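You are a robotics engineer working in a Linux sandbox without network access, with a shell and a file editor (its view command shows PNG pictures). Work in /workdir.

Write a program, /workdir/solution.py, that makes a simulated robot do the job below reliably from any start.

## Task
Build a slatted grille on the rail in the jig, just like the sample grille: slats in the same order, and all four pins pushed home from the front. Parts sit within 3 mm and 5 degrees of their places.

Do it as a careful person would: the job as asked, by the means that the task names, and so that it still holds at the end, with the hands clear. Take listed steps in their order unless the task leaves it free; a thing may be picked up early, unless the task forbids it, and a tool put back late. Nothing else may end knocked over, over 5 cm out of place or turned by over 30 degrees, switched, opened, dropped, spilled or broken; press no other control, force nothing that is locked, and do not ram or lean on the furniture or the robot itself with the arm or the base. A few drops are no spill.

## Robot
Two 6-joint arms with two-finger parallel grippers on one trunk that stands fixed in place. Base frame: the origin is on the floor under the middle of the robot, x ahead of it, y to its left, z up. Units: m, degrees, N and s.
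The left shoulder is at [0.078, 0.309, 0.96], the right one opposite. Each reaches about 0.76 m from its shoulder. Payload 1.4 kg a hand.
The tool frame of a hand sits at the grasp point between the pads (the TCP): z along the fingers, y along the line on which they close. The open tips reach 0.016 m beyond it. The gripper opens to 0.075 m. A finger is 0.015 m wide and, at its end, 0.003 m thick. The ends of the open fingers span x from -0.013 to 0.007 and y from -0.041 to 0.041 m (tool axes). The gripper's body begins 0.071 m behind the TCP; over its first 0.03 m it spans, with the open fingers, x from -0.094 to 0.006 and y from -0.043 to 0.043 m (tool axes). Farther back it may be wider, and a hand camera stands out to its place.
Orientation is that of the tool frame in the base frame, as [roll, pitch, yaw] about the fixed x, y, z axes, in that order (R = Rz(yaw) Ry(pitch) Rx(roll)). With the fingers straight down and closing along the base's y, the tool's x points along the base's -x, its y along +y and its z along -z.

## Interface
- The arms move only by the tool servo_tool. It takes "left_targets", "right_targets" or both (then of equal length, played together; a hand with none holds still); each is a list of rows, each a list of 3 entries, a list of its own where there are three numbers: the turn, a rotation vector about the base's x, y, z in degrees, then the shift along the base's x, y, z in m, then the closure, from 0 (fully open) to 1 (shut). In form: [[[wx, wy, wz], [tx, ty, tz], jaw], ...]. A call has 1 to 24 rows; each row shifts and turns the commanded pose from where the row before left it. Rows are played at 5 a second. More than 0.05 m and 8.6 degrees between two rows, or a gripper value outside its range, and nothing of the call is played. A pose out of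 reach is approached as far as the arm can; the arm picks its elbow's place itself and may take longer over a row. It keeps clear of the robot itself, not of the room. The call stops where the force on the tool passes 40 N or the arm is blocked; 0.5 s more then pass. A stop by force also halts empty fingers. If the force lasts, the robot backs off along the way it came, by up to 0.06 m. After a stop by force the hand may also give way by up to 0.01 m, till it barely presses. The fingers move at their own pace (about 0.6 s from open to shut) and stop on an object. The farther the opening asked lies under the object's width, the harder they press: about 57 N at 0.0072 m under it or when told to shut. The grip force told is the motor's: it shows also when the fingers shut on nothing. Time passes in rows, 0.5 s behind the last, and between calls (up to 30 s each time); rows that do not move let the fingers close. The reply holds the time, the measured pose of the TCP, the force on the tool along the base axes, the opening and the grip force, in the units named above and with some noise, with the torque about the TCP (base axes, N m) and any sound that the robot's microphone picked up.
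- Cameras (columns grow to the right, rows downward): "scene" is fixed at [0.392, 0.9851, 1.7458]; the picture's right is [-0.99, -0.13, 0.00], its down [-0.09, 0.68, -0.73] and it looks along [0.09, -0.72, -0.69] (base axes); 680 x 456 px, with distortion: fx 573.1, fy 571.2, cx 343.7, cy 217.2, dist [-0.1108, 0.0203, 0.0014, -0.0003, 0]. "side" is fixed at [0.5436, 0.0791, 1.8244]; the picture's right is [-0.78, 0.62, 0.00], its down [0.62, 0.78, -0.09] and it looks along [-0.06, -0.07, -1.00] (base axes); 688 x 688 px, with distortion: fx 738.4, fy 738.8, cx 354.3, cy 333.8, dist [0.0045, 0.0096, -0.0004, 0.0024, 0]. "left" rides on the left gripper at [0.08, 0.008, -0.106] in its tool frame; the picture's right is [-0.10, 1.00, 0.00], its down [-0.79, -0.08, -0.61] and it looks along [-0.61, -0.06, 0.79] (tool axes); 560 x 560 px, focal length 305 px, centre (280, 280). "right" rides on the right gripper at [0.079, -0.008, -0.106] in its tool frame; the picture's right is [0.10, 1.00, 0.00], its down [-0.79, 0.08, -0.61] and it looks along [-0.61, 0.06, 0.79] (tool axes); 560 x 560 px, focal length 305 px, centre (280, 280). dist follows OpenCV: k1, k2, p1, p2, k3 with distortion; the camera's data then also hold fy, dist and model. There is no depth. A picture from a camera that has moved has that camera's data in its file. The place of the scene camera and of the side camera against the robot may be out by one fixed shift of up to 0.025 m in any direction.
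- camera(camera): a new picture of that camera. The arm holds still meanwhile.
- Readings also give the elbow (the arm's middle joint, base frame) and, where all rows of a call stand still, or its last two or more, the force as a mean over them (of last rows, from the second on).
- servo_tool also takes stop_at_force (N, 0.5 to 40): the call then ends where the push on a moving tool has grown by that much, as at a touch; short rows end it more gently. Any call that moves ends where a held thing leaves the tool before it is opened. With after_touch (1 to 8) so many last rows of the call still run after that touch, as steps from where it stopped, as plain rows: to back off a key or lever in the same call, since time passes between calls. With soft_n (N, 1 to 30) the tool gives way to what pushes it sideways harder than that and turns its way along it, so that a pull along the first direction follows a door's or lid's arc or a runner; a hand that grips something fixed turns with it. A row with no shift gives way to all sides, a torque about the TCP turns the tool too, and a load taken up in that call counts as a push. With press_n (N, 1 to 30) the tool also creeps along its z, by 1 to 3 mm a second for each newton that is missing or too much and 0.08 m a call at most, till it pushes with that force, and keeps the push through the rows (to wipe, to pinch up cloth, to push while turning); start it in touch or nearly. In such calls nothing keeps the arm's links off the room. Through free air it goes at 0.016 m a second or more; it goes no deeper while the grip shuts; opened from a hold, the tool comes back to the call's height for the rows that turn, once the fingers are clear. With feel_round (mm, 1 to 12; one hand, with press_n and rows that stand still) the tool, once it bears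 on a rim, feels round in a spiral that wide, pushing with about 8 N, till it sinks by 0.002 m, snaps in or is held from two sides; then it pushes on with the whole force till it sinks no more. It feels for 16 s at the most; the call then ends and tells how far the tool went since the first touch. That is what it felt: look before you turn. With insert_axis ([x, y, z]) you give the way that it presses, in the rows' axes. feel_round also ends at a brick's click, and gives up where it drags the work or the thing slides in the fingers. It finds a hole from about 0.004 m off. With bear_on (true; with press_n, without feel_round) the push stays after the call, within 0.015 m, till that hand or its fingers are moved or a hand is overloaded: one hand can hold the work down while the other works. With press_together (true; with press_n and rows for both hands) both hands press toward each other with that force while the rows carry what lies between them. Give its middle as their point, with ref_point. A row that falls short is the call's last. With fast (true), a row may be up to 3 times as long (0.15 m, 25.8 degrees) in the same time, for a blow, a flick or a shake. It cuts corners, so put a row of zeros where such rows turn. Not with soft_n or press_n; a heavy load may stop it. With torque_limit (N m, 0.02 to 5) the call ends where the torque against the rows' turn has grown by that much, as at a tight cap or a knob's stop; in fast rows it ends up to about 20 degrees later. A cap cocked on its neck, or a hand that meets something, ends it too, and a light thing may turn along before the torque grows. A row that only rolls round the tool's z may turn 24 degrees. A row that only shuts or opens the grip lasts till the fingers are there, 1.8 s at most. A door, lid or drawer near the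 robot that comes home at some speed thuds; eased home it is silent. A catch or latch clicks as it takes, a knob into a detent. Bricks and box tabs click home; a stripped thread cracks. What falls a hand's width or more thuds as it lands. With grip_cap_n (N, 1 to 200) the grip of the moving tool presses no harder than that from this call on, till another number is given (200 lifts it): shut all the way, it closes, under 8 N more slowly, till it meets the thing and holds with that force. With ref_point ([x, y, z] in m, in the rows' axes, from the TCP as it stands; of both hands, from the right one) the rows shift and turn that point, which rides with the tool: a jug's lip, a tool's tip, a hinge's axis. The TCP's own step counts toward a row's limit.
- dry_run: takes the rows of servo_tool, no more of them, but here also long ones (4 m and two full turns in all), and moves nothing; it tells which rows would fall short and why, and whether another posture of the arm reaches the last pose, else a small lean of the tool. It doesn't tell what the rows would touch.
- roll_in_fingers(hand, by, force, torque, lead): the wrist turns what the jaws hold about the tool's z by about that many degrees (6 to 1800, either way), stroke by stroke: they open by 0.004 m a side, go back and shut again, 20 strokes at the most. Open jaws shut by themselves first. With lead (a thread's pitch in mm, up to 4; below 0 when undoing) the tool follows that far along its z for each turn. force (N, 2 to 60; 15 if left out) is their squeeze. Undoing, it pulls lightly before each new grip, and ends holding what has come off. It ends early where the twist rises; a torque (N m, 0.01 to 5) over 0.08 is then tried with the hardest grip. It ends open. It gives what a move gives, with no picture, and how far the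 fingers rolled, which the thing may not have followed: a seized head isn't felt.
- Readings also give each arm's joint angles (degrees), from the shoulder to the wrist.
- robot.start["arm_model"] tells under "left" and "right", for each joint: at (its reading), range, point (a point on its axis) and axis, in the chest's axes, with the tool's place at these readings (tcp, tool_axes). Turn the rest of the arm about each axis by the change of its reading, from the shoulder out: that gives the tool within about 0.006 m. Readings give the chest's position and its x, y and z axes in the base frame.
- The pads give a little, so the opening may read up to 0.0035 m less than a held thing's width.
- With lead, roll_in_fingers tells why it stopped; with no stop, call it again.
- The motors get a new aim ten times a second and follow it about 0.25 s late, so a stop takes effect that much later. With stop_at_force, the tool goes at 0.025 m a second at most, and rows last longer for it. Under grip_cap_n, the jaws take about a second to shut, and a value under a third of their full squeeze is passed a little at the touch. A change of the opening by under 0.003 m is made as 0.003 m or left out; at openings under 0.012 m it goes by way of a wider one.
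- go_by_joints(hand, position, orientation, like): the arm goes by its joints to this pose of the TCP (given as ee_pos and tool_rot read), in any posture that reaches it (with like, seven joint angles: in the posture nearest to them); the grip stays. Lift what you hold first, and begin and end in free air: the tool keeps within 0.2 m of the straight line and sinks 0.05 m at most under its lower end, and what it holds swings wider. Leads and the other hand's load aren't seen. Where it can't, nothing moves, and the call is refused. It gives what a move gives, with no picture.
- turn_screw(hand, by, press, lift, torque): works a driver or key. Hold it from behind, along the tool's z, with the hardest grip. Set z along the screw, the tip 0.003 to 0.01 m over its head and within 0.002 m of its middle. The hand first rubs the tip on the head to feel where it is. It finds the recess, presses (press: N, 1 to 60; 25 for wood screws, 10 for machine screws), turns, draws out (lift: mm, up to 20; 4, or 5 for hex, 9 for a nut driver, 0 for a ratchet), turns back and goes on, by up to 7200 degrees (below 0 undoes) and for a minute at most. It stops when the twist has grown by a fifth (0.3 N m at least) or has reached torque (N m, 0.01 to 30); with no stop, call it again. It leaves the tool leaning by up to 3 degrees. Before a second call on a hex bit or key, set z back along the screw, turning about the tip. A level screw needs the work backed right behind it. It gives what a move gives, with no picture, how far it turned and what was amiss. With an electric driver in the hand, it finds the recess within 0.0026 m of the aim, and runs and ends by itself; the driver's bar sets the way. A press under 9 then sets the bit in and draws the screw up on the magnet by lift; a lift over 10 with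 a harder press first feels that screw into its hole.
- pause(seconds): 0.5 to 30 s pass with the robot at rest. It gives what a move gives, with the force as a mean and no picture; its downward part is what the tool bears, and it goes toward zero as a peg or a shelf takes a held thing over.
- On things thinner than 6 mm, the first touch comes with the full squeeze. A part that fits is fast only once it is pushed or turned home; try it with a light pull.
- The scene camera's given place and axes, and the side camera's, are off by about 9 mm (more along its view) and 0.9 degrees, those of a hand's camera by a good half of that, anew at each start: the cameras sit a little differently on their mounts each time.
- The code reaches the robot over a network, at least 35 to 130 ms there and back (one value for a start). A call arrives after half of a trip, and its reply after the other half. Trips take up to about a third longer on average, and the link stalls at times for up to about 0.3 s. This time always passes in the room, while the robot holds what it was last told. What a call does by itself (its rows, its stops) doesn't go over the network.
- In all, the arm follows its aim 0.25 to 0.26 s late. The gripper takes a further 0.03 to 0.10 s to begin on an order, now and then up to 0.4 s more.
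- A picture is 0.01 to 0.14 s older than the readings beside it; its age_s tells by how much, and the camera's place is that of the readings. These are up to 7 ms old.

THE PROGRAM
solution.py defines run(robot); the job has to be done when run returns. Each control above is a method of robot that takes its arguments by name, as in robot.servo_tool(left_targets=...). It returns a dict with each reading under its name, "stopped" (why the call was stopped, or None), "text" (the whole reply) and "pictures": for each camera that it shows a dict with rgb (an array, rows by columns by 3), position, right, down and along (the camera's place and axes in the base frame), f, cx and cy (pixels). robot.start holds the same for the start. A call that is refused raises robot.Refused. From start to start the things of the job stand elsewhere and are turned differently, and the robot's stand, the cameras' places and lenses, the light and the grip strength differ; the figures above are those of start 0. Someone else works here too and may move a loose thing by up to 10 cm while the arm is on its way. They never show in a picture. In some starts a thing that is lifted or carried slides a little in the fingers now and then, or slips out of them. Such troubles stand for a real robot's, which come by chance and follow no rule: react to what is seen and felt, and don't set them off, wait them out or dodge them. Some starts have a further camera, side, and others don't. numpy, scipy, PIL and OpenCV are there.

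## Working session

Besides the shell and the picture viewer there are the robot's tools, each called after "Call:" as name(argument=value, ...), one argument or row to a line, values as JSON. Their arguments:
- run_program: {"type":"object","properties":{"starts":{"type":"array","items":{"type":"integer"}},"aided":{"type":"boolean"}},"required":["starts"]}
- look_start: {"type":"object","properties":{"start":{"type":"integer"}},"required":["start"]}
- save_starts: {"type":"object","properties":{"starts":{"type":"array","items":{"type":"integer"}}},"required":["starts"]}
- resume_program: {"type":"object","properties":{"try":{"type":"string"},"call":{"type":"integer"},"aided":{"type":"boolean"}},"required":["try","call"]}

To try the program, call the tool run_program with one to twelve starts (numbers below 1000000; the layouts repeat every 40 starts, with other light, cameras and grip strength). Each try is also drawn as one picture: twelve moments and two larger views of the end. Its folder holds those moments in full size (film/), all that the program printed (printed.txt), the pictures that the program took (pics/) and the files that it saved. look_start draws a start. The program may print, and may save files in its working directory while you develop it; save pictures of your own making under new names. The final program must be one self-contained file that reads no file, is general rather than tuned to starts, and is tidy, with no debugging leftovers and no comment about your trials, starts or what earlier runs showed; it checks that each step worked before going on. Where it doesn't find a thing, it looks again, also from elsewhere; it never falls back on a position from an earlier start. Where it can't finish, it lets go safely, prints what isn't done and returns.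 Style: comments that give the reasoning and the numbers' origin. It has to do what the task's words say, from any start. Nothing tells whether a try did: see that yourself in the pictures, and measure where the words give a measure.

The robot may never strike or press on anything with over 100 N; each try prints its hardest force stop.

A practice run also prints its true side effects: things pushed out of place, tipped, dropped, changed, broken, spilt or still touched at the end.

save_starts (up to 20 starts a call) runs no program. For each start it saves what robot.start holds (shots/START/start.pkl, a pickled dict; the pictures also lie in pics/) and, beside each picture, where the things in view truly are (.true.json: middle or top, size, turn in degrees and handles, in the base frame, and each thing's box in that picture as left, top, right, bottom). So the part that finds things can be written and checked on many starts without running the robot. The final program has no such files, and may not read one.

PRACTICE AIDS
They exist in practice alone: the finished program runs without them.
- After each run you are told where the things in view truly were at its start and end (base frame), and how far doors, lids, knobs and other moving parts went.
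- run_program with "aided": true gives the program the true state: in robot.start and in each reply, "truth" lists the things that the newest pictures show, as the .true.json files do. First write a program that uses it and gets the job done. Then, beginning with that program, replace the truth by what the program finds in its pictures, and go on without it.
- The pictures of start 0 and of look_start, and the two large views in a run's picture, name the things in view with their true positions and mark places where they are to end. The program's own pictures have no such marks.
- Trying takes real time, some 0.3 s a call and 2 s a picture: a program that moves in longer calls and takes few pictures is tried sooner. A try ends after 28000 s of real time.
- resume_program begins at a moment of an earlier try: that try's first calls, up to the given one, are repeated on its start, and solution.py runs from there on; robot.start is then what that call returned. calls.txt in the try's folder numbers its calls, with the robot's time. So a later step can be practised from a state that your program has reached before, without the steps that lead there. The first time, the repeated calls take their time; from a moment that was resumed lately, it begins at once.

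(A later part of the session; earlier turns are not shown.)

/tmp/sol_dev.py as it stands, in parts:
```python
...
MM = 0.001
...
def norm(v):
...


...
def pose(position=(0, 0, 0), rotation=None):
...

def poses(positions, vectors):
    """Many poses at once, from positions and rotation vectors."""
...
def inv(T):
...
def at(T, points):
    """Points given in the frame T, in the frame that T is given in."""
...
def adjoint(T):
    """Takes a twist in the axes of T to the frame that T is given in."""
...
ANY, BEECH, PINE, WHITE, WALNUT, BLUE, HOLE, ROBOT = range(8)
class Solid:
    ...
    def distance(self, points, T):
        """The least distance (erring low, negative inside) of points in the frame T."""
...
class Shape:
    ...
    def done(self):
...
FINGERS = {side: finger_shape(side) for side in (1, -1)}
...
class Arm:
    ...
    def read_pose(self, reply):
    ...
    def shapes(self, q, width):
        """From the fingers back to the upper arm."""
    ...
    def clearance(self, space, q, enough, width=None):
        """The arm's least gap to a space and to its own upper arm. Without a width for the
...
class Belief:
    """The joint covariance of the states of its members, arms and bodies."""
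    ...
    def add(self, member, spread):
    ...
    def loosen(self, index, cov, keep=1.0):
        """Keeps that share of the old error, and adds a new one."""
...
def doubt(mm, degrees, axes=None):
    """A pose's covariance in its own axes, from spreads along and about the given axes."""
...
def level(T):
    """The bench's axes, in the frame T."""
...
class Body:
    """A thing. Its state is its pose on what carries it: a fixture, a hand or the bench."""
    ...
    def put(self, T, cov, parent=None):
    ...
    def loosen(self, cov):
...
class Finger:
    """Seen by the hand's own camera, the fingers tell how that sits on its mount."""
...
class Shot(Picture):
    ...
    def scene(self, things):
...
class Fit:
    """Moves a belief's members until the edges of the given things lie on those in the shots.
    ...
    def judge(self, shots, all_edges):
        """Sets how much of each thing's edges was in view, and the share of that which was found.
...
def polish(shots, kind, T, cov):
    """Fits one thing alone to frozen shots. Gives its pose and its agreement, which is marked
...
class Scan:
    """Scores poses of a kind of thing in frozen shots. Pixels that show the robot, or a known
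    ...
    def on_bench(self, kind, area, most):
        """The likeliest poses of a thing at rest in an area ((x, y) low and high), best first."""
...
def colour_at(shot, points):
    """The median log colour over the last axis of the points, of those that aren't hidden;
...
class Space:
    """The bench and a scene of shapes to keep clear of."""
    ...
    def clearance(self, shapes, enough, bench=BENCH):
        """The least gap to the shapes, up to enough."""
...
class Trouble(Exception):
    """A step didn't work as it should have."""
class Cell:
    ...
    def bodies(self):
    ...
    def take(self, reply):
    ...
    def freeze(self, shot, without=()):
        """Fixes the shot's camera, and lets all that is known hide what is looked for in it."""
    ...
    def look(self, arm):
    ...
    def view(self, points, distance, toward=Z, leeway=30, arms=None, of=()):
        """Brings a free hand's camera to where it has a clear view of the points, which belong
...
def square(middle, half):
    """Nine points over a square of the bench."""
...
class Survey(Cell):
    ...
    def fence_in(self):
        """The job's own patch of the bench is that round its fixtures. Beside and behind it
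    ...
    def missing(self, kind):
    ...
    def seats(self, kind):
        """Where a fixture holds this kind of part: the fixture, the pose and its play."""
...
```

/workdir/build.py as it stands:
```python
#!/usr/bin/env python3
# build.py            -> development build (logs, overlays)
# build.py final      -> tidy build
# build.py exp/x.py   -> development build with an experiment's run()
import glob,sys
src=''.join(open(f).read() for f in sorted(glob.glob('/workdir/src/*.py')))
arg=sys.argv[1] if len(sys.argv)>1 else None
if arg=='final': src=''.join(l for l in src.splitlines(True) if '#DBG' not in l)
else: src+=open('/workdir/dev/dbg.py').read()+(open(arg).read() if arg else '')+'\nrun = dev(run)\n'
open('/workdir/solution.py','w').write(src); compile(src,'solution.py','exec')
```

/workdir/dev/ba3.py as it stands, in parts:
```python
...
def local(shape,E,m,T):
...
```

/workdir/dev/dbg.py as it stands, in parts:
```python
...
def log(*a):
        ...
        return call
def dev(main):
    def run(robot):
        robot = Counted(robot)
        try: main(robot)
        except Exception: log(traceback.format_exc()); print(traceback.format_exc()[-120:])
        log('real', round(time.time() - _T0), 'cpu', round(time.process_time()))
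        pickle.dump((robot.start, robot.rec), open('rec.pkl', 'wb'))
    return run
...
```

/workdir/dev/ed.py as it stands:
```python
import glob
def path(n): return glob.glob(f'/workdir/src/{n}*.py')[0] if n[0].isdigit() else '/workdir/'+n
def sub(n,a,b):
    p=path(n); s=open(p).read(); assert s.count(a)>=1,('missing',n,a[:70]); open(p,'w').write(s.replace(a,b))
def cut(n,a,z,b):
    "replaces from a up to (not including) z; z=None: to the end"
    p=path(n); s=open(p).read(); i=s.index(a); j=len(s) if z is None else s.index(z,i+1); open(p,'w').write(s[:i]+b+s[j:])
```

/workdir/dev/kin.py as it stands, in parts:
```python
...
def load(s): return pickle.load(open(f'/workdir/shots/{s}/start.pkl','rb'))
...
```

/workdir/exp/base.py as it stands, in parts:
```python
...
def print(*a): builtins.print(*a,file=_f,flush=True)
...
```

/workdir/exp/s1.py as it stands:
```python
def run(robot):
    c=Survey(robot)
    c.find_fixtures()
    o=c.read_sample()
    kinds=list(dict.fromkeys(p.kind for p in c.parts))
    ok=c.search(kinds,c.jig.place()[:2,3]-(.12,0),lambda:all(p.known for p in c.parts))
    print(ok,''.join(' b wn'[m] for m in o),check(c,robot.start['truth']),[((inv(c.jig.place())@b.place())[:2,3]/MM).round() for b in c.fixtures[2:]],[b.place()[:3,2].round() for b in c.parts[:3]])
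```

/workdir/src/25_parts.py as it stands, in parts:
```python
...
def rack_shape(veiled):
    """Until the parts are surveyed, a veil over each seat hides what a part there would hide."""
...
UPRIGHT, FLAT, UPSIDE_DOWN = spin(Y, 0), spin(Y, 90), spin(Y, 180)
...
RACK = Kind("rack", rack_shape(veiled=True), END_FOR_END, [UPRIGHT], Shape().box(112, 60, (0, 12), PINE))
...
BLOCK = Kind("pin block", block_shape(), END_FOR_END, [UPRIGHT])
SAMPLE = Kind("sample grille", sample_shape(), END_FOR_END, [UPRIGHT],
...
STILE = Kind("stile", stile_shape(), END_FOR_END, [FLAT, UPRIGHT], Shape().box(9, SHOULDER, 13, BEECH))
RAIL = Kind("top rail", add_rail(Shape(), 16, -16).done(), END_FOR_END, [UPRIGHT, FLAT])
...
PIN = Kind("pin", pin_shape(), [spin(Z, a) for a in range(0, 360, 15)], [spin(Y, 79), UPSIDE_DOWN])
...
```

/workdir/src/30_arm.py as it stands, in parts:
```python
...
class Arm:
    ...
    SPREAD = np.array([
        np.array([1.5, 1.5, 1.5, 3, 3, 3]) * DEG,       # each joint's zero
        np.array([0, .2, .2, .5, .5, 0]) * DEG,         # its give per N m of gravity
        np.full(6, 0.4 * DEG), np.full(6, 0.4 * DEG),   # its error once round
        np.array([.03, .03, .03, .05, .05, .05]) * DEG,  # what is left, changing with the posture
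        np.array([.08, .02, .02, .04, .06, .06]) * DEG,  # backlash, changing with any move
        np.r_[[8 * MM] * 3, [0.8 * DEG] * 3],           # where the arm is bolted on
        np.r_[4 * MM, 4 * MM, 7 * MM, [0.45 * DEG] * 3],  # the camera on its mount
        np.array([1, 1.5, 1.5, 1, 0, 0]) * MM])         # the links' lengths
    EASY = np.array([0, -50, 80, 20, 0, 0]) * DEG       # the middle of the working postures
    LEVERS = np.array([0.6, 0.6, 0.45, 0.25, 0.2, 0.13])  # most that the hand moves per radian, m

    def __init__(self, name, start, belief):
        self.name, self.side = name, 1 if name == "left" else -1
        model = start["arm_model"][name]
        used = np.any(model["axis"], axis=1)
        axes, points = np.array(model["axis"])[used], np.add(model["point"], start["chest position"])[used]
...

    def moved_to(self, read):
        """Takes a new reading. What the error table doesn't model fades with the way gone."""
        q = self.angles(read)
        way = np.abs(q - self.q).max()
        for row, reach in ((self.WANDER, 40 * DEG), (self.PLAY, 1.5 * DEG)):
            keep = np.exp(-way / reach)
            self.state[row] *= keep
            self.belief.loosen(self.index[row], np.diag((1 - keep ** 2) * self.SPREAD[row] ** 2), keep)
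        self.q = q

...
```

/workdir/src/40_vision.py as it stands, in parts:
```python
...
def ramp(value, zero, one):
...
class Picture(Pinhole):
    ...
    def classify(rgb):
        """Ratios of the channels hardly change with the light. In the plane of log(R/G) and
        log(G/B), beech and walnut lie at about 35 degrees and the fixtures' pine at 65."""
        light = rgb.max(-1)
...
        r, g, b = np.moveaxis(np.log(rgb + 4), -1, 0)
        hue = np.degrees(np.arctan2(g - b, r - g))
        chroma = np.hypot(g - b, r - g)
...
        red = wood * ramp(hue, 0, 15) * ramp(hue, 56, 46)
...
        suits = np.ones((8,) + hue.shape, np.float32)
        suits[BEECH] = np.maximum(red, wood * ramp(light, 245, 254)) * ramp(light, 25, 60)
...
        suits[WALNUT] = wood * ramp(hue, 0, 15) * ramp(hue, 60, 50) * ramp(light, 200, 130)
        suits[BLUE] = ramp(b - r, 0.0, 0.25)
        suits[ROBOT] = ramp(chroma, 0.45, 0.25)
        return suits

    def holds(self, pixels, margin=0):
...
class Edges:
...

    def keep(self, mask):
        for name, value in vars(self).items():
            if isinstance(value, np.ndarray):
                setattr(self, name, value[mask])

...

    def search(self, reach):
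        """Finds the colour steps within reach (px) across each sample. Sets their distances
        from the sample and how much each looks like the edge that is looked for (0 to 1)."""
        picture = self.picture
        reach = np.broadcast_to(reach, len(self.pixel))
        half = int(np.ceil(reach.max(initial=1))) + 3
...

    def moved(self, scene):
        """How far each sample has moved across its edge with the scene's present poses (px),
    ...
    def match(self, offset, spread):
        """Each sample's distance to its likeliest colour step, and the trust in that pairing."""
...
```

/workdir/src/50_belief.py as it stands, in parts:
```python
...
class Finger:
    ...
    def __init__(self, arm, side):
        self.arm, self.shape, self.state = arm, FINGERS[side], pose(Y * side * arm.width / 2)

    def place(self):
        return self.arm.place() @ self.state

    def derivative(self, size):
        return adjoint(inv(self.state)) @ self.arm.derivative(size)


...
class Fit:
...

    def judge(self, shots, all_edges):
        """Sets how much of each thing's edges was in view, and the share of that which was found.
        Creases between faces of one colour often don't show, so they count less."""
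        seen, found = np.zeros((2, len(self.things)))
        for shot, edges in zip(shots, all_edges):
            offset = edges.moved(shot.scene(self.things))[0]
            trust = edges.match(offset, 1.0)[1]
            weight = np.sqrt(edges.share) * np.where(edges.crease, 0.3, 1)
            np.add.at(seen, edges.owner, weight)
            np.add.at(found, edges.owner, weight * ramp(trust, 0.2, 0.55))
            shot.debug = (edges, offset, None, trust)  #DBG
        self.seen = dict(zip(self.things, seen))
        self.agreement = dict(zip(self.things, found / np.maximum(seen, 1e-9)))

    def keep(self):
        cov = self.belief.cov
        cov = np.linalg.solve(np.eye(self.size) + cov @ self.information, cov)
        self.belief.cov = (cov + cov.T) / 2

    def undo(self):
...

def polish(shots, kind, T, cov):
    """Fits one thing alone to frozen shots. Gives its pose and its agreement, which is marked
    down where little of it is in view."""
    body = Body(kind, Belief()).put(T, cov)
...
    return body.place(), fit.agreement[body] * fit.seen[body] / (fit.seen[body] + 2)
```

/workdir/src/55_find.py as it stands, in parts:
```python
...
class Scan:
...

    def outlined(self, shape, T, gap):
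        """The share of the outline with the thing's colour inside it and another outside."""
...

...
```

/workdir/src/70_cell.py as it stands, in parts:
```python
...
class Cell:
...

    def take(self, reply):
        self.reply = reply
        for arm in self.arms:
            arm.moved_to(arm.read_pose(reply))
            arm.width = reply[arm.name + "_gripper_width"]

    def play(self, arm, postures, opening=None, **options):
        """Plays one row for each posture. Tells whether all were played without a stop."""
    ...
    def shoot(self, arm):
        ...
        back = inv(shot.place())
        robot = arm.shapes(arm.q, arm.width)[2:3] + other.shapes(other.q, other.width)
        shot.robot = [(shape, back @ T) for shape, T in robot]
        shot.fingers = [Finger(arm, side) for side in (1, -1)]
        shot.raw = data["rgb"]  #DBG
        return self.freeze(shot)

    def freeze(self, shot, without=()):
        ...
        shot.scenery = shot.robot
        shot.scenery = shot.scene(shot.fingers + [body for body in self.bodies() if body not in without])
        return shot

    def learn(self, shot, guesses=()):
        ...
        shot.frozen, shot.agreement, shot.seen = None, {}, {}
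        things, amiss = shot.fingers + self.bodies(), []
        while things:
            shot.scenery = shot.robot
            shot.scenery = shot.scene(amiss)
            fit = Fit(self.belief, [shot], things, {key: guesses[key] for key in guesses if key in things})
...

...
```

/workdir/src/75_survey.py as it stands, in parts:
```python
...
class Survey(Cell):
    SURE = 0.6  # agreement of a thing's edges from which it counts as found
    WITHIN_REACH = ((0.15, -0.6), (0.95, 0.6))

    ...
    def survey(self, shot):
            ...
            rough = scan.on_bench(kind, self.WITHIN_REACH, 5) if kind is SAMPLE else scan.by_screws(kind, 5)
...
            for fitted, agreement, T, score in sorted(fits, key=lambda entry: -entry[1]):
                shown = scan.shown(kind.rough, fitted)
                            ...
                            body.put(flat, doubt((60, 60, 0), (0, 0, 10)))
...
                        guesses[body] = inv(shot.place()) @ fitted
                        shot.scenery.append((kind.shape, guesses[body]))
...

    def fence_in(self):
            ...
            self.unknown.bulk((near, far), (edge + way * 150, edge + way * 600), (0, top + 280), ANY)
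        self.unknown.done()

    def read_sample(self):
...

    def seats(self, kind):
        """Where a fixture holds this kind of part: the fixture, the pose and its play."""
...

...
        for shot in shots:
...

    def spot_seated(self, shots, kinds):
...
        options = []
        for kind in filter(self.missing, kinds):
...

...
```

View /workdir/dev/a.png

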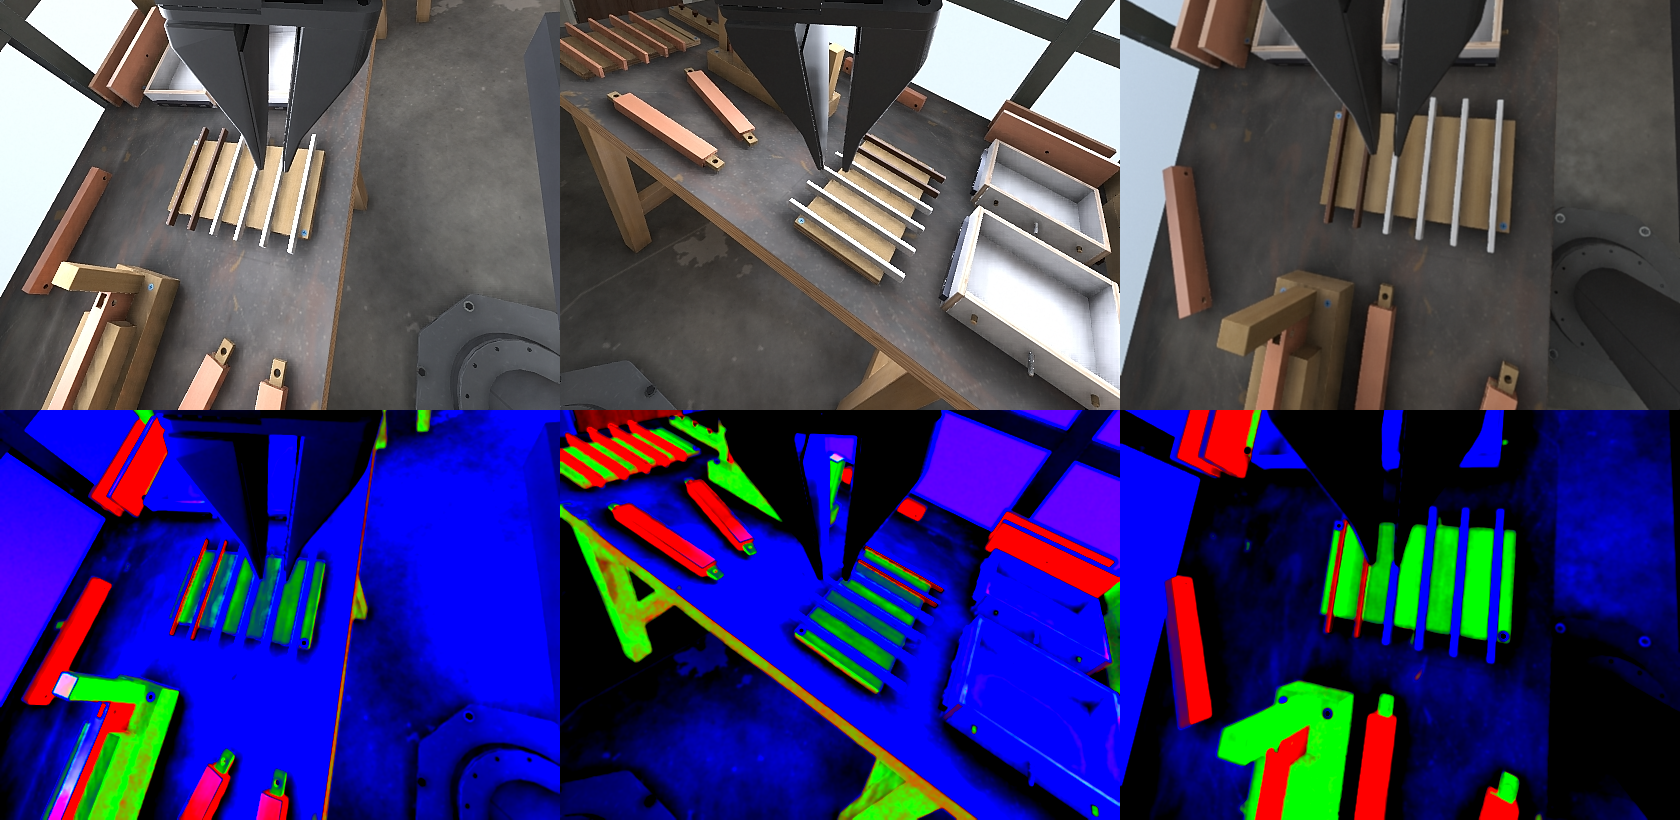

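```bash
cd /workdir; cat > /tmp/e.py <<'E'
from ed import *
cut('40','        r, g, b = np.moveaxis(np.log(rgb + 4)','        suits[WALNUT]','''        light = rgb.max(-1)
        some = rgb[::6, ::6].reshape(-1, 3) + 4
        tint = some / some[:, 1:2]
        greys = tint[np.argsort(np.ptp(tint, axis=1))[:len(tint) // 2]]  # hand, bench and floor
        rgb = rgb / np.median(greys, 0)
        r, g, b = np.moveaxis(np.log(rgb + 4), -1, 0)
        hue = np.degrees(np.arctan2(g - b, r - g))
        chroma = np.hypot(g - b, r - g)
        # Bright faces go pale, and at last white.
        wood = np.max([ramp(chroma, 0.18, 0.33), ramp(rgb[..., 0] - rgb[..., 2], 22, 42),
                       ramp(light, 225, 250) * ramp(r - b, 0.02, 0.1)], 0)
        red = wood * ramp(hue, 0, 15) * ramp(hue, 56, 46)
        around = cv2.medianBlur(light.astype(np.uint8), 51) + 1.0
        suits = np.ones((8,) + hue.shape, np.float32)
        suits[BEECH] = np.maximum(red, wood * ramp(light, 245, 254)) * ramp(light, 25, 60)
        suits[PINE] = wood * ramp(hue, 44, 54) * ramp(hue, 105, 90)
        suits[WHITE] = ramp(chroma, 0.3, 0.17) * ramp(rgb[..., 0] - rgb[..., 2], 42, 22) \\
            * (ramp(light, 45, 90) + ramp(light / around, 1.05, 1.35)) / 2
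''')
sub('75','''                if agreement > .6 and shown > .5: log("spot", kind.name, round(score, 2), round(agreement, 2), round(shown, 2), fitted[:3, 3])  #DBG
''','')
sub('75','''                        guesses[body] = inv''','''                        log("spot", kind.name, round(score, 2), round(agreement, 2), round(shown, 2), fitted[:3, 3].round(2))  #DBG
                        guesses[body] = inv''')
sub('75','''            fits = [(*polish([shot], kind, T, doubt(12, 3)), T, score) for score, T in rough if score > 0.25]''','''            fits = [(*polish([shot], kind, T, doubt(12, 3)), T, score) for score, T in rough if score > 0.3]''')
sub('75','''        self.unknown.done()
''','''        self.unknown.done()
''')
sub('75','''    def spot_seated(self, shots, kinds):
        scan = Scan([self.freeze(shot) for shot in shots])
''','''    def unveiled(self, shots):
        for shot in shots:
            scenery = self.freeze(shot).scenery
            shot.scenery = [(BARE_RACK if shape is RACK.shape else shape, T) for shape, T in scenery]
        return shots

    def spot_seated(self, shots, kinds):
        scan = Scan(self.unveiled(shots))
''')
sub('75','scan = Scan([self.freeze(shot) for shot in shots])','scan = Scan(self.unveiled(shots))')
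sub('25','BLOCK = Kind','BARE_RACK = rack_shape(veiled=False)\nBLOCK = Kind')
sub('dev/dbg.py','print(traceback.format_exc()[-400:])','print(traceback.format_exc()[-120:])')
E
PYTHONPATH=dev python3 /tmp/e.py; ./build.py exp/s1.py
```

```text
(no output)
```

Call:
run_program(
  starts=[5,28],
  aided=true,
)

```text
start 5: the program ran to its end; ended at 169 s after 76 calls; force stops 0; side effects: none; picture: runs/010_start5/film.png
truly, at the start (base frame, m): grille stile middle [0.393, 0.049, 0.749], turned 1.0 degrees; grille stile middle [0.489, 0.045, 0.749], turned -16.0 degrees; white slat middle [0.405, -0.25, 0.754], turned -90.0 degrees; beech slat middle [0.405, 0.29, 0.758], turned -90.0 degrees; walnut slat middle [0.557, -0.25, 0.754], turned -90.0 degrees; beech slat middle [0.443, 0.29, 0.758], turned -90.0 degrees; white slat middle [0.443, -0.25, 0.754], turned -90.0 degrees; beech slat middle [0.481, 0.29, 0.758], turned -90.0 degrees; white slat middle [0.481, -0.25, 0.754], turned -90.0 degrees; beech slat middle [0.519, 0.29, 0.758], turned -90.0 degrees; walnut slat middle [0.595, -0.25, 0.754], turned -90.0 degrees; beech slat middle [0.557, 0.29, 0.758], turned -90.0 degrees; white slat middle [0.519, -0.25, 0.754], turned -90.0 degrees; top grille rail middle [0.785, -0.133, 0.756], turned 87.0 degrees; walnut pin middle [0.67, 0.357, 0.757], turned -90.0 degrees; walnut pin middle [0.67, 0.312, 0.757], turned -90.0 degrees
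truly, at the end (base frame, m): grille stile middle [0.393, 0.049, 0.749], turned 1.0 degrees; grille stile middle [0.489, 0.045, 0.749], turned -16.0 degrees; white slat middle [0.405, -0.25, 0.754], turned -90.0 degrees; beech slat middle [0.405, 0.29, 0.758], turned -90.0 degrees; walnut slat middle [0.557, -0.25, 0.754], turned -90.0 degrees; beech slat middle [0.443, 0.29, 0.758], turned -90.0 degrees; white slat middle [0.443, -0.25, 0.754], turned -90.0 degrees; beech slat middle [0.481, 0.29, 0.758], turned -90.0 degrees; white slat middle [0.481, -0.25, 0.754], turned -90.0 degrees; beech slat middle [0.519, 0.29, 0.758], turned -90.0 degrees; walnut slat middle [0.595, -0.25, 0.754], turned -90.0 degrees; beech slat middle [0.557, 0.29, 0.758], turned -90.0 degrees; white slat middle [0.519, -0.25, 0.754], turned -90.0 degrees; top grille rail middle [0.785, -0.133, 0.756], turned 87.0 degrees; walnut pin middle [0.67, 0.357, 0.757], turned -90.0 degrees; walnut pin middle [0.67, 0.312, 0.757], turned -90.0 degrees
False wbnbwbwbnbw (array([ 7.9, -8. ]), [('white slat', array([-6., -3.])), ('beech slat', array([40.,  1.])), ('walnut slat', array([ 992., 1008.])), ('beech slat', array([-36.,   1.])), ('walnut slat', array([ 992., 1008.])), ('top grille rail', array([-4., -6.]))]) [array([ -95., -270.]), array([-95., 270.]), array([ 75., 270.])] [array([ 1., -0.,  0.]), array([ 1.,  0., -0.]), array([-0.,  0.,  1.])]

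start 28: the program ran to its end; ended at 178 s after 76 calls; force stops 0; side effects: none; picture: runs/010_start28/film.png
truly, at the start (base frame, m): grille stile middle [0.409, 0.054, 0.749], turned 7.0 degrees; grille stile middle [0.519, 0.081, 0.749], turned -2.0 degrees; white slat middle [0.405, -0.2, 0.754], turned -90.0 degrees; beech slat middle [0.376, 0.347, 0.743], turned -90.0 degrees; walnut slat middle [0.557, -0.2, 0.754], turned -90.0 degrees; beech slat middle [0.443, 0.34, 0.758], turned -90.0 degrees; white slat middle [0.443, -0.2, 0.754], turned -90.0 degrees; beech slat middle [0.481, 0.34, 0.758], turned -90.0 degrees; white slat middle [0.481, -0.2, 0.754], turned -90.0 degrees; beech slat middle [0.519, 0.34, 0.758], turned -90.0 degrees; walnut slat middle [0.595, -0.2, 0.754], turned -90.0 degrees; beech slat middle [0.557, 0.34, 0.758], turned -90.0 degrees; white slat middle [0.519, -0.2, 0.754], turned -90.0 degrees; top grille rail middle [0.725, -0.175, 0.756], turned -103.0 degrees; walnut pin middle [0.67, 0.408, 0.757], turned -90.0 degrees; walnut pin middle [0.67, 0.363, 0.757], turned -90.0 degrees
truly, at the end (base frame, m): grille stile middle [0.409, 0.054, 0.749], turned 7.0 degrees; grille stile middle [0.519, 0.081, 0.749], turned -2.0 degrees; white slat middle [0.405, -0.2, 0.754], turned -90.0 degrees; beech slat middle [0.376, 0.347, 0.743], turned -90.0 degrees; walnut slat middle [0.557, -0.2, 0.754], turned -90.0 degrees; beech slat middle [0.443, 0.34, 0.758], turned -90.0 degrees; white slat middle [0.443, -0.2, 0.754], turned -90.0 degrees; beech slat middle [0.481, 0.34, 0.758], turned -90.0 degrees; white slat middle [0.481, -0.2, 0.754], turned -90.0 degrees; beech slat middle [0.519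, 0.34, 0.758], turned -90.0 degrees; walnut slat middle [0.595, -0.2, 0.754], turned -90.0 degrees; beech slat middle [0.557, 0.34, 0.758], turned -90.0 degrees; white slat middle [0.519, -0.2, 0.754], turned -90.0 degrees; top grille rail middle [0.725, -0.175, 0.756], turned -103.0 degrees; walnut pin middle [0.67, 0.408, 0.757], turned -90.0 degrees; walnut pin middle [0.67, 0.363, 0.757], turned -90.0 degrees
False wbnbwbwbnbw (array([ 4.9, 23.9]), [('beech slat', array([ 57., -18.])), ('walnut slat', array([995., 976.])), ('beech slat', array([-10., -11.])), ('beech slat', array([-11.,   4.])), ('beech slat', array([-10.,  10.])), ('walnut slat', array([995., 976.])), ('beech slat', array([-48.,  10.])), ('top grille rail', array([5., 8.])), ('walnut pin', array([ -9., -79.])), ('walnut pin', array([ -9., -34.]))]) [array([ -95., -270.]), array([-95., 270.]), array([ 75., 270.])] [array([ 1.,  0., -0.]), array([ 1., -0.,  0.]), array([-0.,  0.,  1.])]
```

```bash
cd /workdir; grep -v " mv \|view\|spot" runs/010_start5/out.txt | head -60 | cut -c1-170; tail -1 runs/010_start5/out.txt
```

```text
[4]  pic l cam [-8.5  2.4 -8.9  0.5 -1.1 -0.5] F:0.32 F:0.97 ji:0.96 sagr:0.95
[6]  pic r cam [-0.5  1.6 -4.8  0.9  0.9 -0.6] F:0.94 F:0.94 ji:0.94 sagr:0.95 ra:0.92 ra:0.91 pibl:0.93
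[12]  pic l cam [ 1.4 -3.8 -5.4  0.7 -0.2  0.4] F:0.24 F:0.99 ji:0.95 sagr:0.89 ra:0.82 ra:0.93 pibl:0.76
[14]  pic r cam [ 3.1  1.  -4.2 -0.2 -0.4 -0.4] F:0.94 F:0.89 ji:0.99 sagr:0.98 ra:0.96
[16]  pic l cam [-3.3 -5.9  2.1  0.3 -0.3 -0.3] F:0.25 F:1.00 sagr:0.96 pibl:0.98
[16] sample [3, 1, 4, 1, 3, 1, 3, 1, 4, 1, 3] 0.5428108
[18]  pic l cam [-7.6 -1.7  3.7 -0.  -0.5 -0.2] F:1.00 F:0.99 sagr:0.98
[18] sample [3, 1, 4, 1, 3, 1, 3, 1, 4, 1, 3] 0.54936975
[20]  pic l cam [ 2.6 -1.1 -5.1  0.2  0.   0.5] F:0.87 F:0.94 ji:0.93 ra:0.85 ra:0.54 pibl:0.89
[22]  pic r cam [ 0.   0.4 -1.7 -0.  -0.1  0.3] F:0.96 F:0.95 ji:0.97 sagr:0.93 ra:0.94 ra:0.79
[22] part beech slat 0.6 0.92 [0.5643 0.2846 0.7584] shade 0.22
[22] part beech slat 0.52 0.92 [0.526  0.2851 0.7587] shade nan
[22] part beech slat 0.61 0.91 [0.4108 0.2868 0.7587] shade nan
[22] part beech slat 0.59 0.86 [0.4496 0.2861 0.7586] shade nan
[22] part beech slat 0.57 0.83 [0.4881 0.2857 0.7588] shade nan
[22] part white slat 0.37 0.79 [ 0.5168 -0.2568  0.7547] shade 0.32
[22] part walnut slat 0.3 0.75 [0.4118 0.2887 0.7545] shade nan
[22] part white slat 0.38 0.73 [ 0.4799 -0.2558  0.7544] shade 0.36
[22] part walnut slat 0.45 0.7 [0.45   0.2865 0.7547] shade nan
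[22] part walnut slat 0.46 0.69 [ 0.5551 -0.2579  0.7545] shade -0.07
[22] part walnut slat 0.4 0.69 [ 0.5932 -0.2649  0.7543] shade 0.08
[22] part white slat 0.34 0.68 [ 0.4408 -0.2559  0.7547] shade 0.31
[22] part walnut slat 0.47 0.68 [0.4879 0.2862 0.7548] shade nan
[22] part white slat 0.37 0.65 [ 0.4024 -0.255   0.7543] shade 0.15
[22]   no walnut slat 0.44 0.58 [0.5251 0.2853 0.7547] shade nan
[22]   no walnut slat 0.37 0.57 [0.563  0.2847 0.7546] shade -0.35
[22]   no beech slat 0.36 0.46 [ 0.5556 -0.2574  0.7574] shade 0.38
[22] part stile 0.88 0.94 [0.4929 0.04   0.7491] shade 0.4
[22] part stile 0.88 0.84 [0.3983 0.0458 0.7487] shade 0.4
[22]   no stile 0.88 0.77 [0.4912 0.0407 0.7481] shade 0.4
[22]   no stile 0.88 0.75 [0.3947 0.0459 0.7483] shade 0.4
[22] part walnut slat 0.65 0.75 [0.346  0.0951 0.7465] shade -0.25
[22]   no walnut slat 0.74 0.72 [0.4797 0.036  0.7475] shade 0.16
[22]   no pin 0.64 0.71 [0.4882 0.0658 0.7474] shade 0.13
[22] part walnut slat 0.67 0.62 [0.3833 0.0554 0.7475] shade -0.06
[22]   no stile 0.79 0.62 [0.3932 0.0463 0.7497] shade 0.4
[22]   no top rail 0.75 0.57 [0.3942 0.0569 0.7558] shade 0.4
[22]   no stile 0.79 0.57 [0.3934 0.0461 0.7522] shade 0.4
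[22]   no beech slat 0.53 0.55 [0.3433 0.0245 0.7496] shade -0.24
[22]   no pin 0.66 0.54 [0.3477 0.1164 0.7466] shade -0.28
[22]   no pin 0.64 0.53 [0.3469 0.1076 0.7466] shade -0.29
[22]   no beech slat 0.54 0.52 [0.3441 0.0603 0.75  ] shade -0.23
[22]   no top rail 0.77 0.5 [0.4847 0.0312 0.754 ] shade 0.4
[22]   no top rail 0.78 0.49 [0.4935 0.045  0.7482] shade 0.4
[22]   no top rail 0.77 0.49 [0.4836 0.032  0.756 ] shade 0.4
[22]   no top rail 0.78 0.46 [0.4949 0.0419 0.7487] shade 0.4
[22]   no beech slat 0.55 0.45 [0.4858 0.0356 0.743 ] shade 0.14
[24]  pic l cam [-2.2 -3.1 -0.5  0.1  0.1  0.5] F:0.89 F:0.89 ji:0.96 sagr:0.95 ra:0.81 ra:0.75 pibl:0.87 st:0.96 st:0.99
[26]  pic r cam [ 2.1 -0.9 -2.2  0.3  0.2  0.4] F:0.87 F:0.95 ji:0.91 sagr:0.94 pibl:0.70 st:0.94 st:0.97
[26] part pin 0.41 0.9 [0.6779 0.3054 0.7593] shade -0.51
[26] part pin 0.29 0.89 [0.6779 0.3488 0.7603] shade -0.38
[26] part pin 0.52 0.88 [0.677  0.2601 0.7595] shade -0.71
[26] part pin 0.46 0.83 [0.6759 0.2149 0.7598] shade -0.68
[26] part beech slat 0.3 0.73 [ 0.5561 -0.2575  0.758 ] shade nan
[26] part beech slat 0.26 0.67 [ 0.5946 -0.2612  0.758 ] shade nan
[26] part walnut slat 0.29 0.65 [ 0.5945 -0.2581  0.7545] shade nan
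[26] part beech slat 0.41 0.6 [0.4878 0.2847 0.758 ] shade nan
[26]   no beech slat 0.69 0.93 [0.3865 0.0374 0.7496] shade 0.5
[26]   no beech slat 0.6 0.91 [0.4928 0.0787 0.75  ] shade 0.5
[26]   no walnut slat 0.71 0.87 [0.3871 0.0553 0.7467] shade nan
[76] real 138 cpu 46
```

```bash
cd /workdir; python3 dev/mont.py dev/a.png 4 0.9 runs/010_start5/o00{04,16,18,14}.jpg:300,220,820,680 runs/010_start5/o00{28,30,32,34}.jpg:300,560,820,1120
```

```text
(no output)
```

View /workdir/dev/a.png

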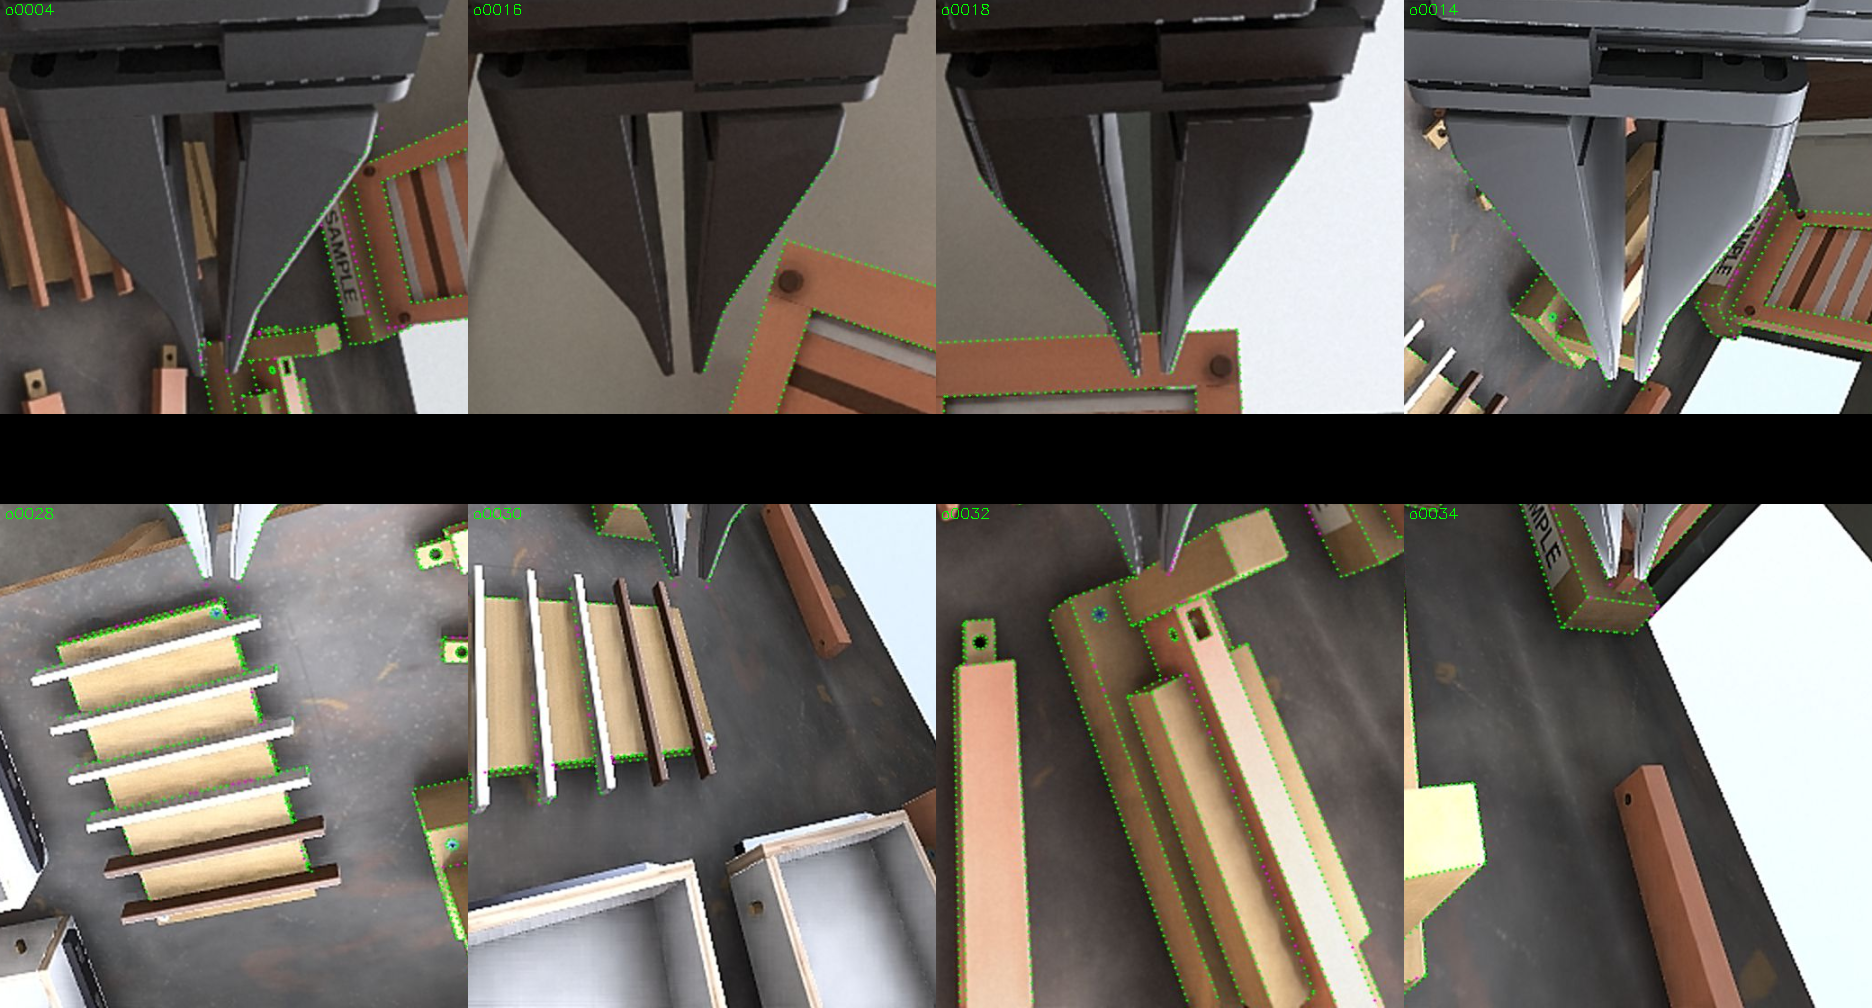

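```bash
cd /workdir; grep " mv l" runs/010_start5/out.txt | sed 's/.* w //' | cut -d' ' -f1 | tr '\n' ' '; cat > /tmp/e.py <<'E'
from ed import *
sub('30','''np.array([1, 1.5, 1.5, 1, 0, 0]) * MM])         # the links' lengths''','''np.array([1, 1.5, 1.5, 1, 0, 0.3]) * MM])       # the links' lengths; last, the opening''')
sub('50','''        self.arm, self.shape, self.state = arm, FINGERS[side], pose(Y * side * arm.width / 2)

    def place(self):
        return self.arm.place() @ self.state

    def derivative(self, size):
        return adjoint(inv(self.state)) @ self.arm.derivative(size)
''','''        self.arm, self.shape, self.way = arm, FINGERS[side], Y * side / 2

    def on_tool(self):
        return pose(self.way * (self.arm.width + self.arm.state[-1, -1]))

    def place(self):
        return self.arm.place() @ self.on_tool()

    def derivative(self, size):
        full = adjoint(inv(self.on_tool())) @ self.arm.derivative(size)
        full[:3, self.arm.index[-1, -1]] = self.way
        return full
''')
sub('30','''    def moved_to(self, read):''','''    def take(self, reply):
        self.moved_to(self.read_pose(reply))
        self.width, self.force = reply[self.name + "_gripper_width"], np.array(reply[self.name + "_wrist_force"])
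        self.state[-1, -1] = 0  # each reading of the opening has its own noise
        self.belief.loosen(self.index[-1, -1:], self.SPREAD[-1, -1] ** 2, keep=0)

    def moved_to(self, read):''')
sub('70','''            arm.moved_to(arm.read_pose(reply))
            arm.width = reply[arm.name + "_gripper_width"]
''','''            arm.take(reply)
''')
sub('70','''        shot.fingers = [Finger(arm, side) for side in (1, -1)]
''','')
sub('70','''        robot = arm.shapes(arm.q, arm.width)[2:3] + other''','''        robot = arm.shapes(arm.q, arm.width)[:3] + other''')
sub('70','''shot.scene(shot.fingers + [body''','''shot.scene([body''')
sub('70','''        things, amiss = shot.fingers + self.bodies(), []
        while things:
            shot.scenery = shot.robot
''','''        things, amiss = [Finger(shot.arm, side) for side in (1, -1)] + self.bodies(), []
        while things:
            shot.scenery = shot.robot[2:]
''')
cut('50','    def judge(','    def keep(','''    def judge(self, shots, all_edges):
        """Sets how much of each thing's edges was in view, and the share of that which was found,
        also for its two ends and its middle apart. Creases between faces of one colour often
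        don't show, so they count less."""
        seen, found = np.zeros((2, len(self.things), 3))
        half = np.array([thing.shape.solids[0].corners[:, 1].max() for thing in self.things])
        for shot, edges in zip(shots, all_edges):
            offset = edges.moved(shot.scene(self.things))[0]
            trust = edges.match(offset, 1.0)[1]
            weight = np.sqrt(edges.share) * np.where(edges.crease, 0.3, 1)
            zone = edges.owner, np.digitize(edges.local[:, 1] / half[edges.owner], (-0.93, 0.93))
            np.add.at(seen, zone, weight)
            np.add.at(found, zone, weight * ramp(trust, 0.2, 0.55))
            shot.debug = (edges, offset, None, trust)  #DBG
        self.seen = dict(zip(self.things, seen.sum(1)))
        self.agreement = dict(zip(self.things, found.sum(1) / (seen.sum(1) + 1e-9)))
        self.weakest = dict(zip(self.things, (found / (seen + 0.5)).min(1)))

''')
cut('50','def polish(',None,'''def polish(shots, kind, T, cov):
    """Fits one thing alone to frozen shots. Gives its pose, its agreement (marked down where
    little of it is in view), and the agreement of its weakest end."""
    body = Body(kind, Belief()).put(T, cov)
    fit = Fit(body.belief, shots, [body], rounds=((7, 5, 4), (3, 2.5, 2), (1.6, 1.2, 1)))
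    return body.place(), fit.agreement[body] * fit.seen[body] / (fit.seen[body] + 1.5), fit.weakest[body]
''')
sub('75','for fitted, agreement, T, score in sorted','for fitted, agreement, _, T, score in sorted')
sub('40','suits[WALNUT] = wood * ramp(hue, 0, 15) * ramp(hue, 60, 50) * ramp(light, 200, 130)','suits[WALNUT] = ramp(r - b, 0.08, 0.3) * ramp(hue, 60, 48) * ramp(light, 240, 170)')
cut('75','    def search(','    def seats','''    def find_parts(self):
        kinds = list(dict.fromkeys(part.kind for part in self.parts))
        for fixture in self.racks + [self.block]:
            points = at(fixture.place(), fixture.shape.solids[0].corners * (0.9, 1.2, 2))
            shots = [self.look(self.view(points, 0.24, way, 15, of=[fixture]))
                     for way in ((-0.7, 0.35, 1), (-0.5, -0.35, 1))]
            if fixture in self.racks:
                fixture.shape = BARE_RACK
            self.spot_seated(shots, kinds, [fixture])
        if not self.search(kinds, self.jig.place()[:2, 3] - (0.12, 0), lambda: all(p.known for p in self.parts)):
            raise Trouble("not found: " + ", ".join(part.kind.name for part in self.parts if not part.known))

    def search(self, kinds, near, enough):
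        """Goes over the bench square by square, from near a point outward, till enough() holds.
        Two views of each square tell a thing's height, and so a slat from a stile."""
        low, high = self.patch
        middles = [low + (high - low) * (x, y) for x in (0.25, 0.72) for y in (0.2, 0.5, 0.8)]
        middles = [near] + sorted(middles, key=lambda middle: norm(middle - near))
        for ways in (((-0.6, 0.4, 1), (-0.3, -0.4, 1)), ((0.1, 0.2, 1), (-0.9, -0.1, 1))):
            for middle in middles:
                shots = [self.look(self.view(square(middle, 0.12), 0.3, way, 18, of=self.bodies())) for way in ways]
                self.spot_seated(shots, kinds, self.fixtures)
                self.spot_loose(shots, kinds, np.clip([middle - 0.25, middle + 0.25], low - 0.05, high + 0.05))
                if enough():
                    return True
        return False

''')
cut('75','    def unveiled',None,'''    def spot_seated(self, shots, kinds, fixtures):
        scan = Scan([self.freeze(shot) for shot in shots])
        options = []
        for kind in filter(self.missing, kinds):
            for fixture, seat, play in self.seats(kind):
                slides = np.outer(np.linspace(-3, 3, 17) * np.sqrt(play[1, 1]), Y)
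                T = fixture.place() @ seat @ poses(slides, np.zeros(3))
                rough = scan.outlined(kind.shape, T, 3 * MM) - np.abs(slides[:, 1])
                if fixture in fixtures and rough.max() > 0.2 and self.vacant(kind, T[8], fixture):
                    options += [(kind, T[i], play, fixture) for i in {8, rough.argmax()}]
        self.accept(scan, options, 0.45)

    def spot_loose(self, shots, kinds, area):
        scan = Scan([self.freeze(shot) for shot in shots])
        options = []
        for kind in filter(self.missing, kinds):
            for rough, T in scan.on_bench(kind, area, 4):
                for T in (T, T @ UPSIDE_DOWN)[:1 + (kind in (STILE, RAIL))] if rough > 0.35 else ():
                    options.append((kind, T, doubt((4, 4, 0.4), (0.4, 0.4, 3), level(T)), None))
        self.accept(scan, options, 0.7)

    def vacant(self, kind, T, parent):
        others = [body for body in self.bodies() if body is not parent]
        gap = Space([(body.shape, body.place()) for body in others]).clearance([(kind.shape, T)], 0, bench=0)
        return gap > -1.5 * MM and not any(
            solid.distance(np.zeros((1, 3)), inv(body.place()) @ T) < MM
            for body in others for solid in body.shape.solids)

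    def accept(self, scan, options, enough):
        """Takes the options that fit best, as long as their places are vacant."""
        fitted = []
        for kind, T, play, parent in options:
            T, agreement, weakest = polish(scan.shots, kind, T, play)
            material = kind.shape.solids[0].material
            score = agreement if kind is PIN else (agreement + weakest) / 2
            shade = scan.shade(kind, T)
            score -= 0.3 * {BEECH: ramp(shade, -0.3, -0.8), WALNUT: ramp(shade, -0.6, 0), WHITE: 0}[material]
            fitted.append((score, kind, T, play, parent))
            if score > enough - .15: log("  opt", kind.name, np.round([score, agreement, weakest, shade], 2), T[:3, 3].round(3))  #DBG
        for score, kind, T, play, parent in sorted(fitted, key=lambda entry: -entry[0]):
            if score > enough and self.missing(kind) and self.vacant(kind, T, parent):
                log("part", kind.name, round(score, 2), T[:3, 3].round(3))  #DBG
                self.missing(kind)[0].put(T, play, parent)
''')
sub('75','''    SURE = 0.6  # agreement of a thing's edges from which it counts as found
''','')
sub('55','    def outlined(','''    def shade(self, kind, T):
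        """Beech and walnut have one hue, but walnut is darker than the fixtures' pine. Gives the
        log of that ratio, in the shot where the thing glints least."""
        corners = kind.shape.solids[0].corners
        core = at(T, corners.mean(0) + np.outer(np.linspace(-0.6, 0.6, 9), Y * corners[:, 1].max()))
        shades = [colour_at(shot, core)[0] - np.log(np.percentile(shot.soft[shot.suits[PINE] > 0.8, 0], 60))
                  for shot in self.shots if np.sum(shot.suits[PINE] > 0.8) > 200]
        return min((shade for shade in shades if not np.isnan(shade)), default=-0.4)

    def outlined(''')
sub('exp/s1.py','''    kinds=list(dict.fromkeys(p.kind for p in c.parts))
    ok=c.search(kinds,c.jig.place()[:2,3]-(.12,0),lambda:all(p.known for p in c.parts))
    print(ok,''','''    c.find_parts(); checkpoint(c,'survey')
    print(''')
sub('dev/dbg.py','def dev(main):','''def checkpoint(c, tag):
    "what resume() needs; the parents are kept as numbers"
    M = c.belief.members; num = lambda m: None if m is None else M.index(m)
    st = [{k: (num(v) if k in ('parent', 'held') else v) for k, v in vars(m).items() if k not in ('belief', 'kind', 'shape')} for m in M]
    extra = {k: v for k, v in vars(c).items() if k in ('order', 'done')}
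    pickle.dump((st, c.belief.cov, extra), open(f'cp{CALLS[0]}.pkl', 'wb')); log('CHECKPOINT', tag)
def resume(c, run, n):
    st, c.belief.cov, extra = pickle.load(open(f'/workdir/runs/{run}/cp{n}.pkl', 'rb')); M = c.belief.members
    for m, d in zip(M, st): vars(m).update({k: (None if v is None else M[v]) if k in ('parent', 'held') else v for k, v in d.items()})
    vars(c).update(extra); CALLS[0] = n
    for r in c.racks: r.shape = BARE_RACK
    c.fence_in(); return c
def dev(main):''')
E
PYTHONPATH=dev python3 /tmp/e.py; ./build.py exp/s1.py
```

```text
4.8 4.8 4.8 4.8 4.8 4.8 4.8 4.8 4.8 4.8 4.8 4.8 4.8 4.8 4.8 4.8 4.8 4.8 4.8 4.8 4.8 4.8 4.8 4.8 4.8 4.8 4.8 
```

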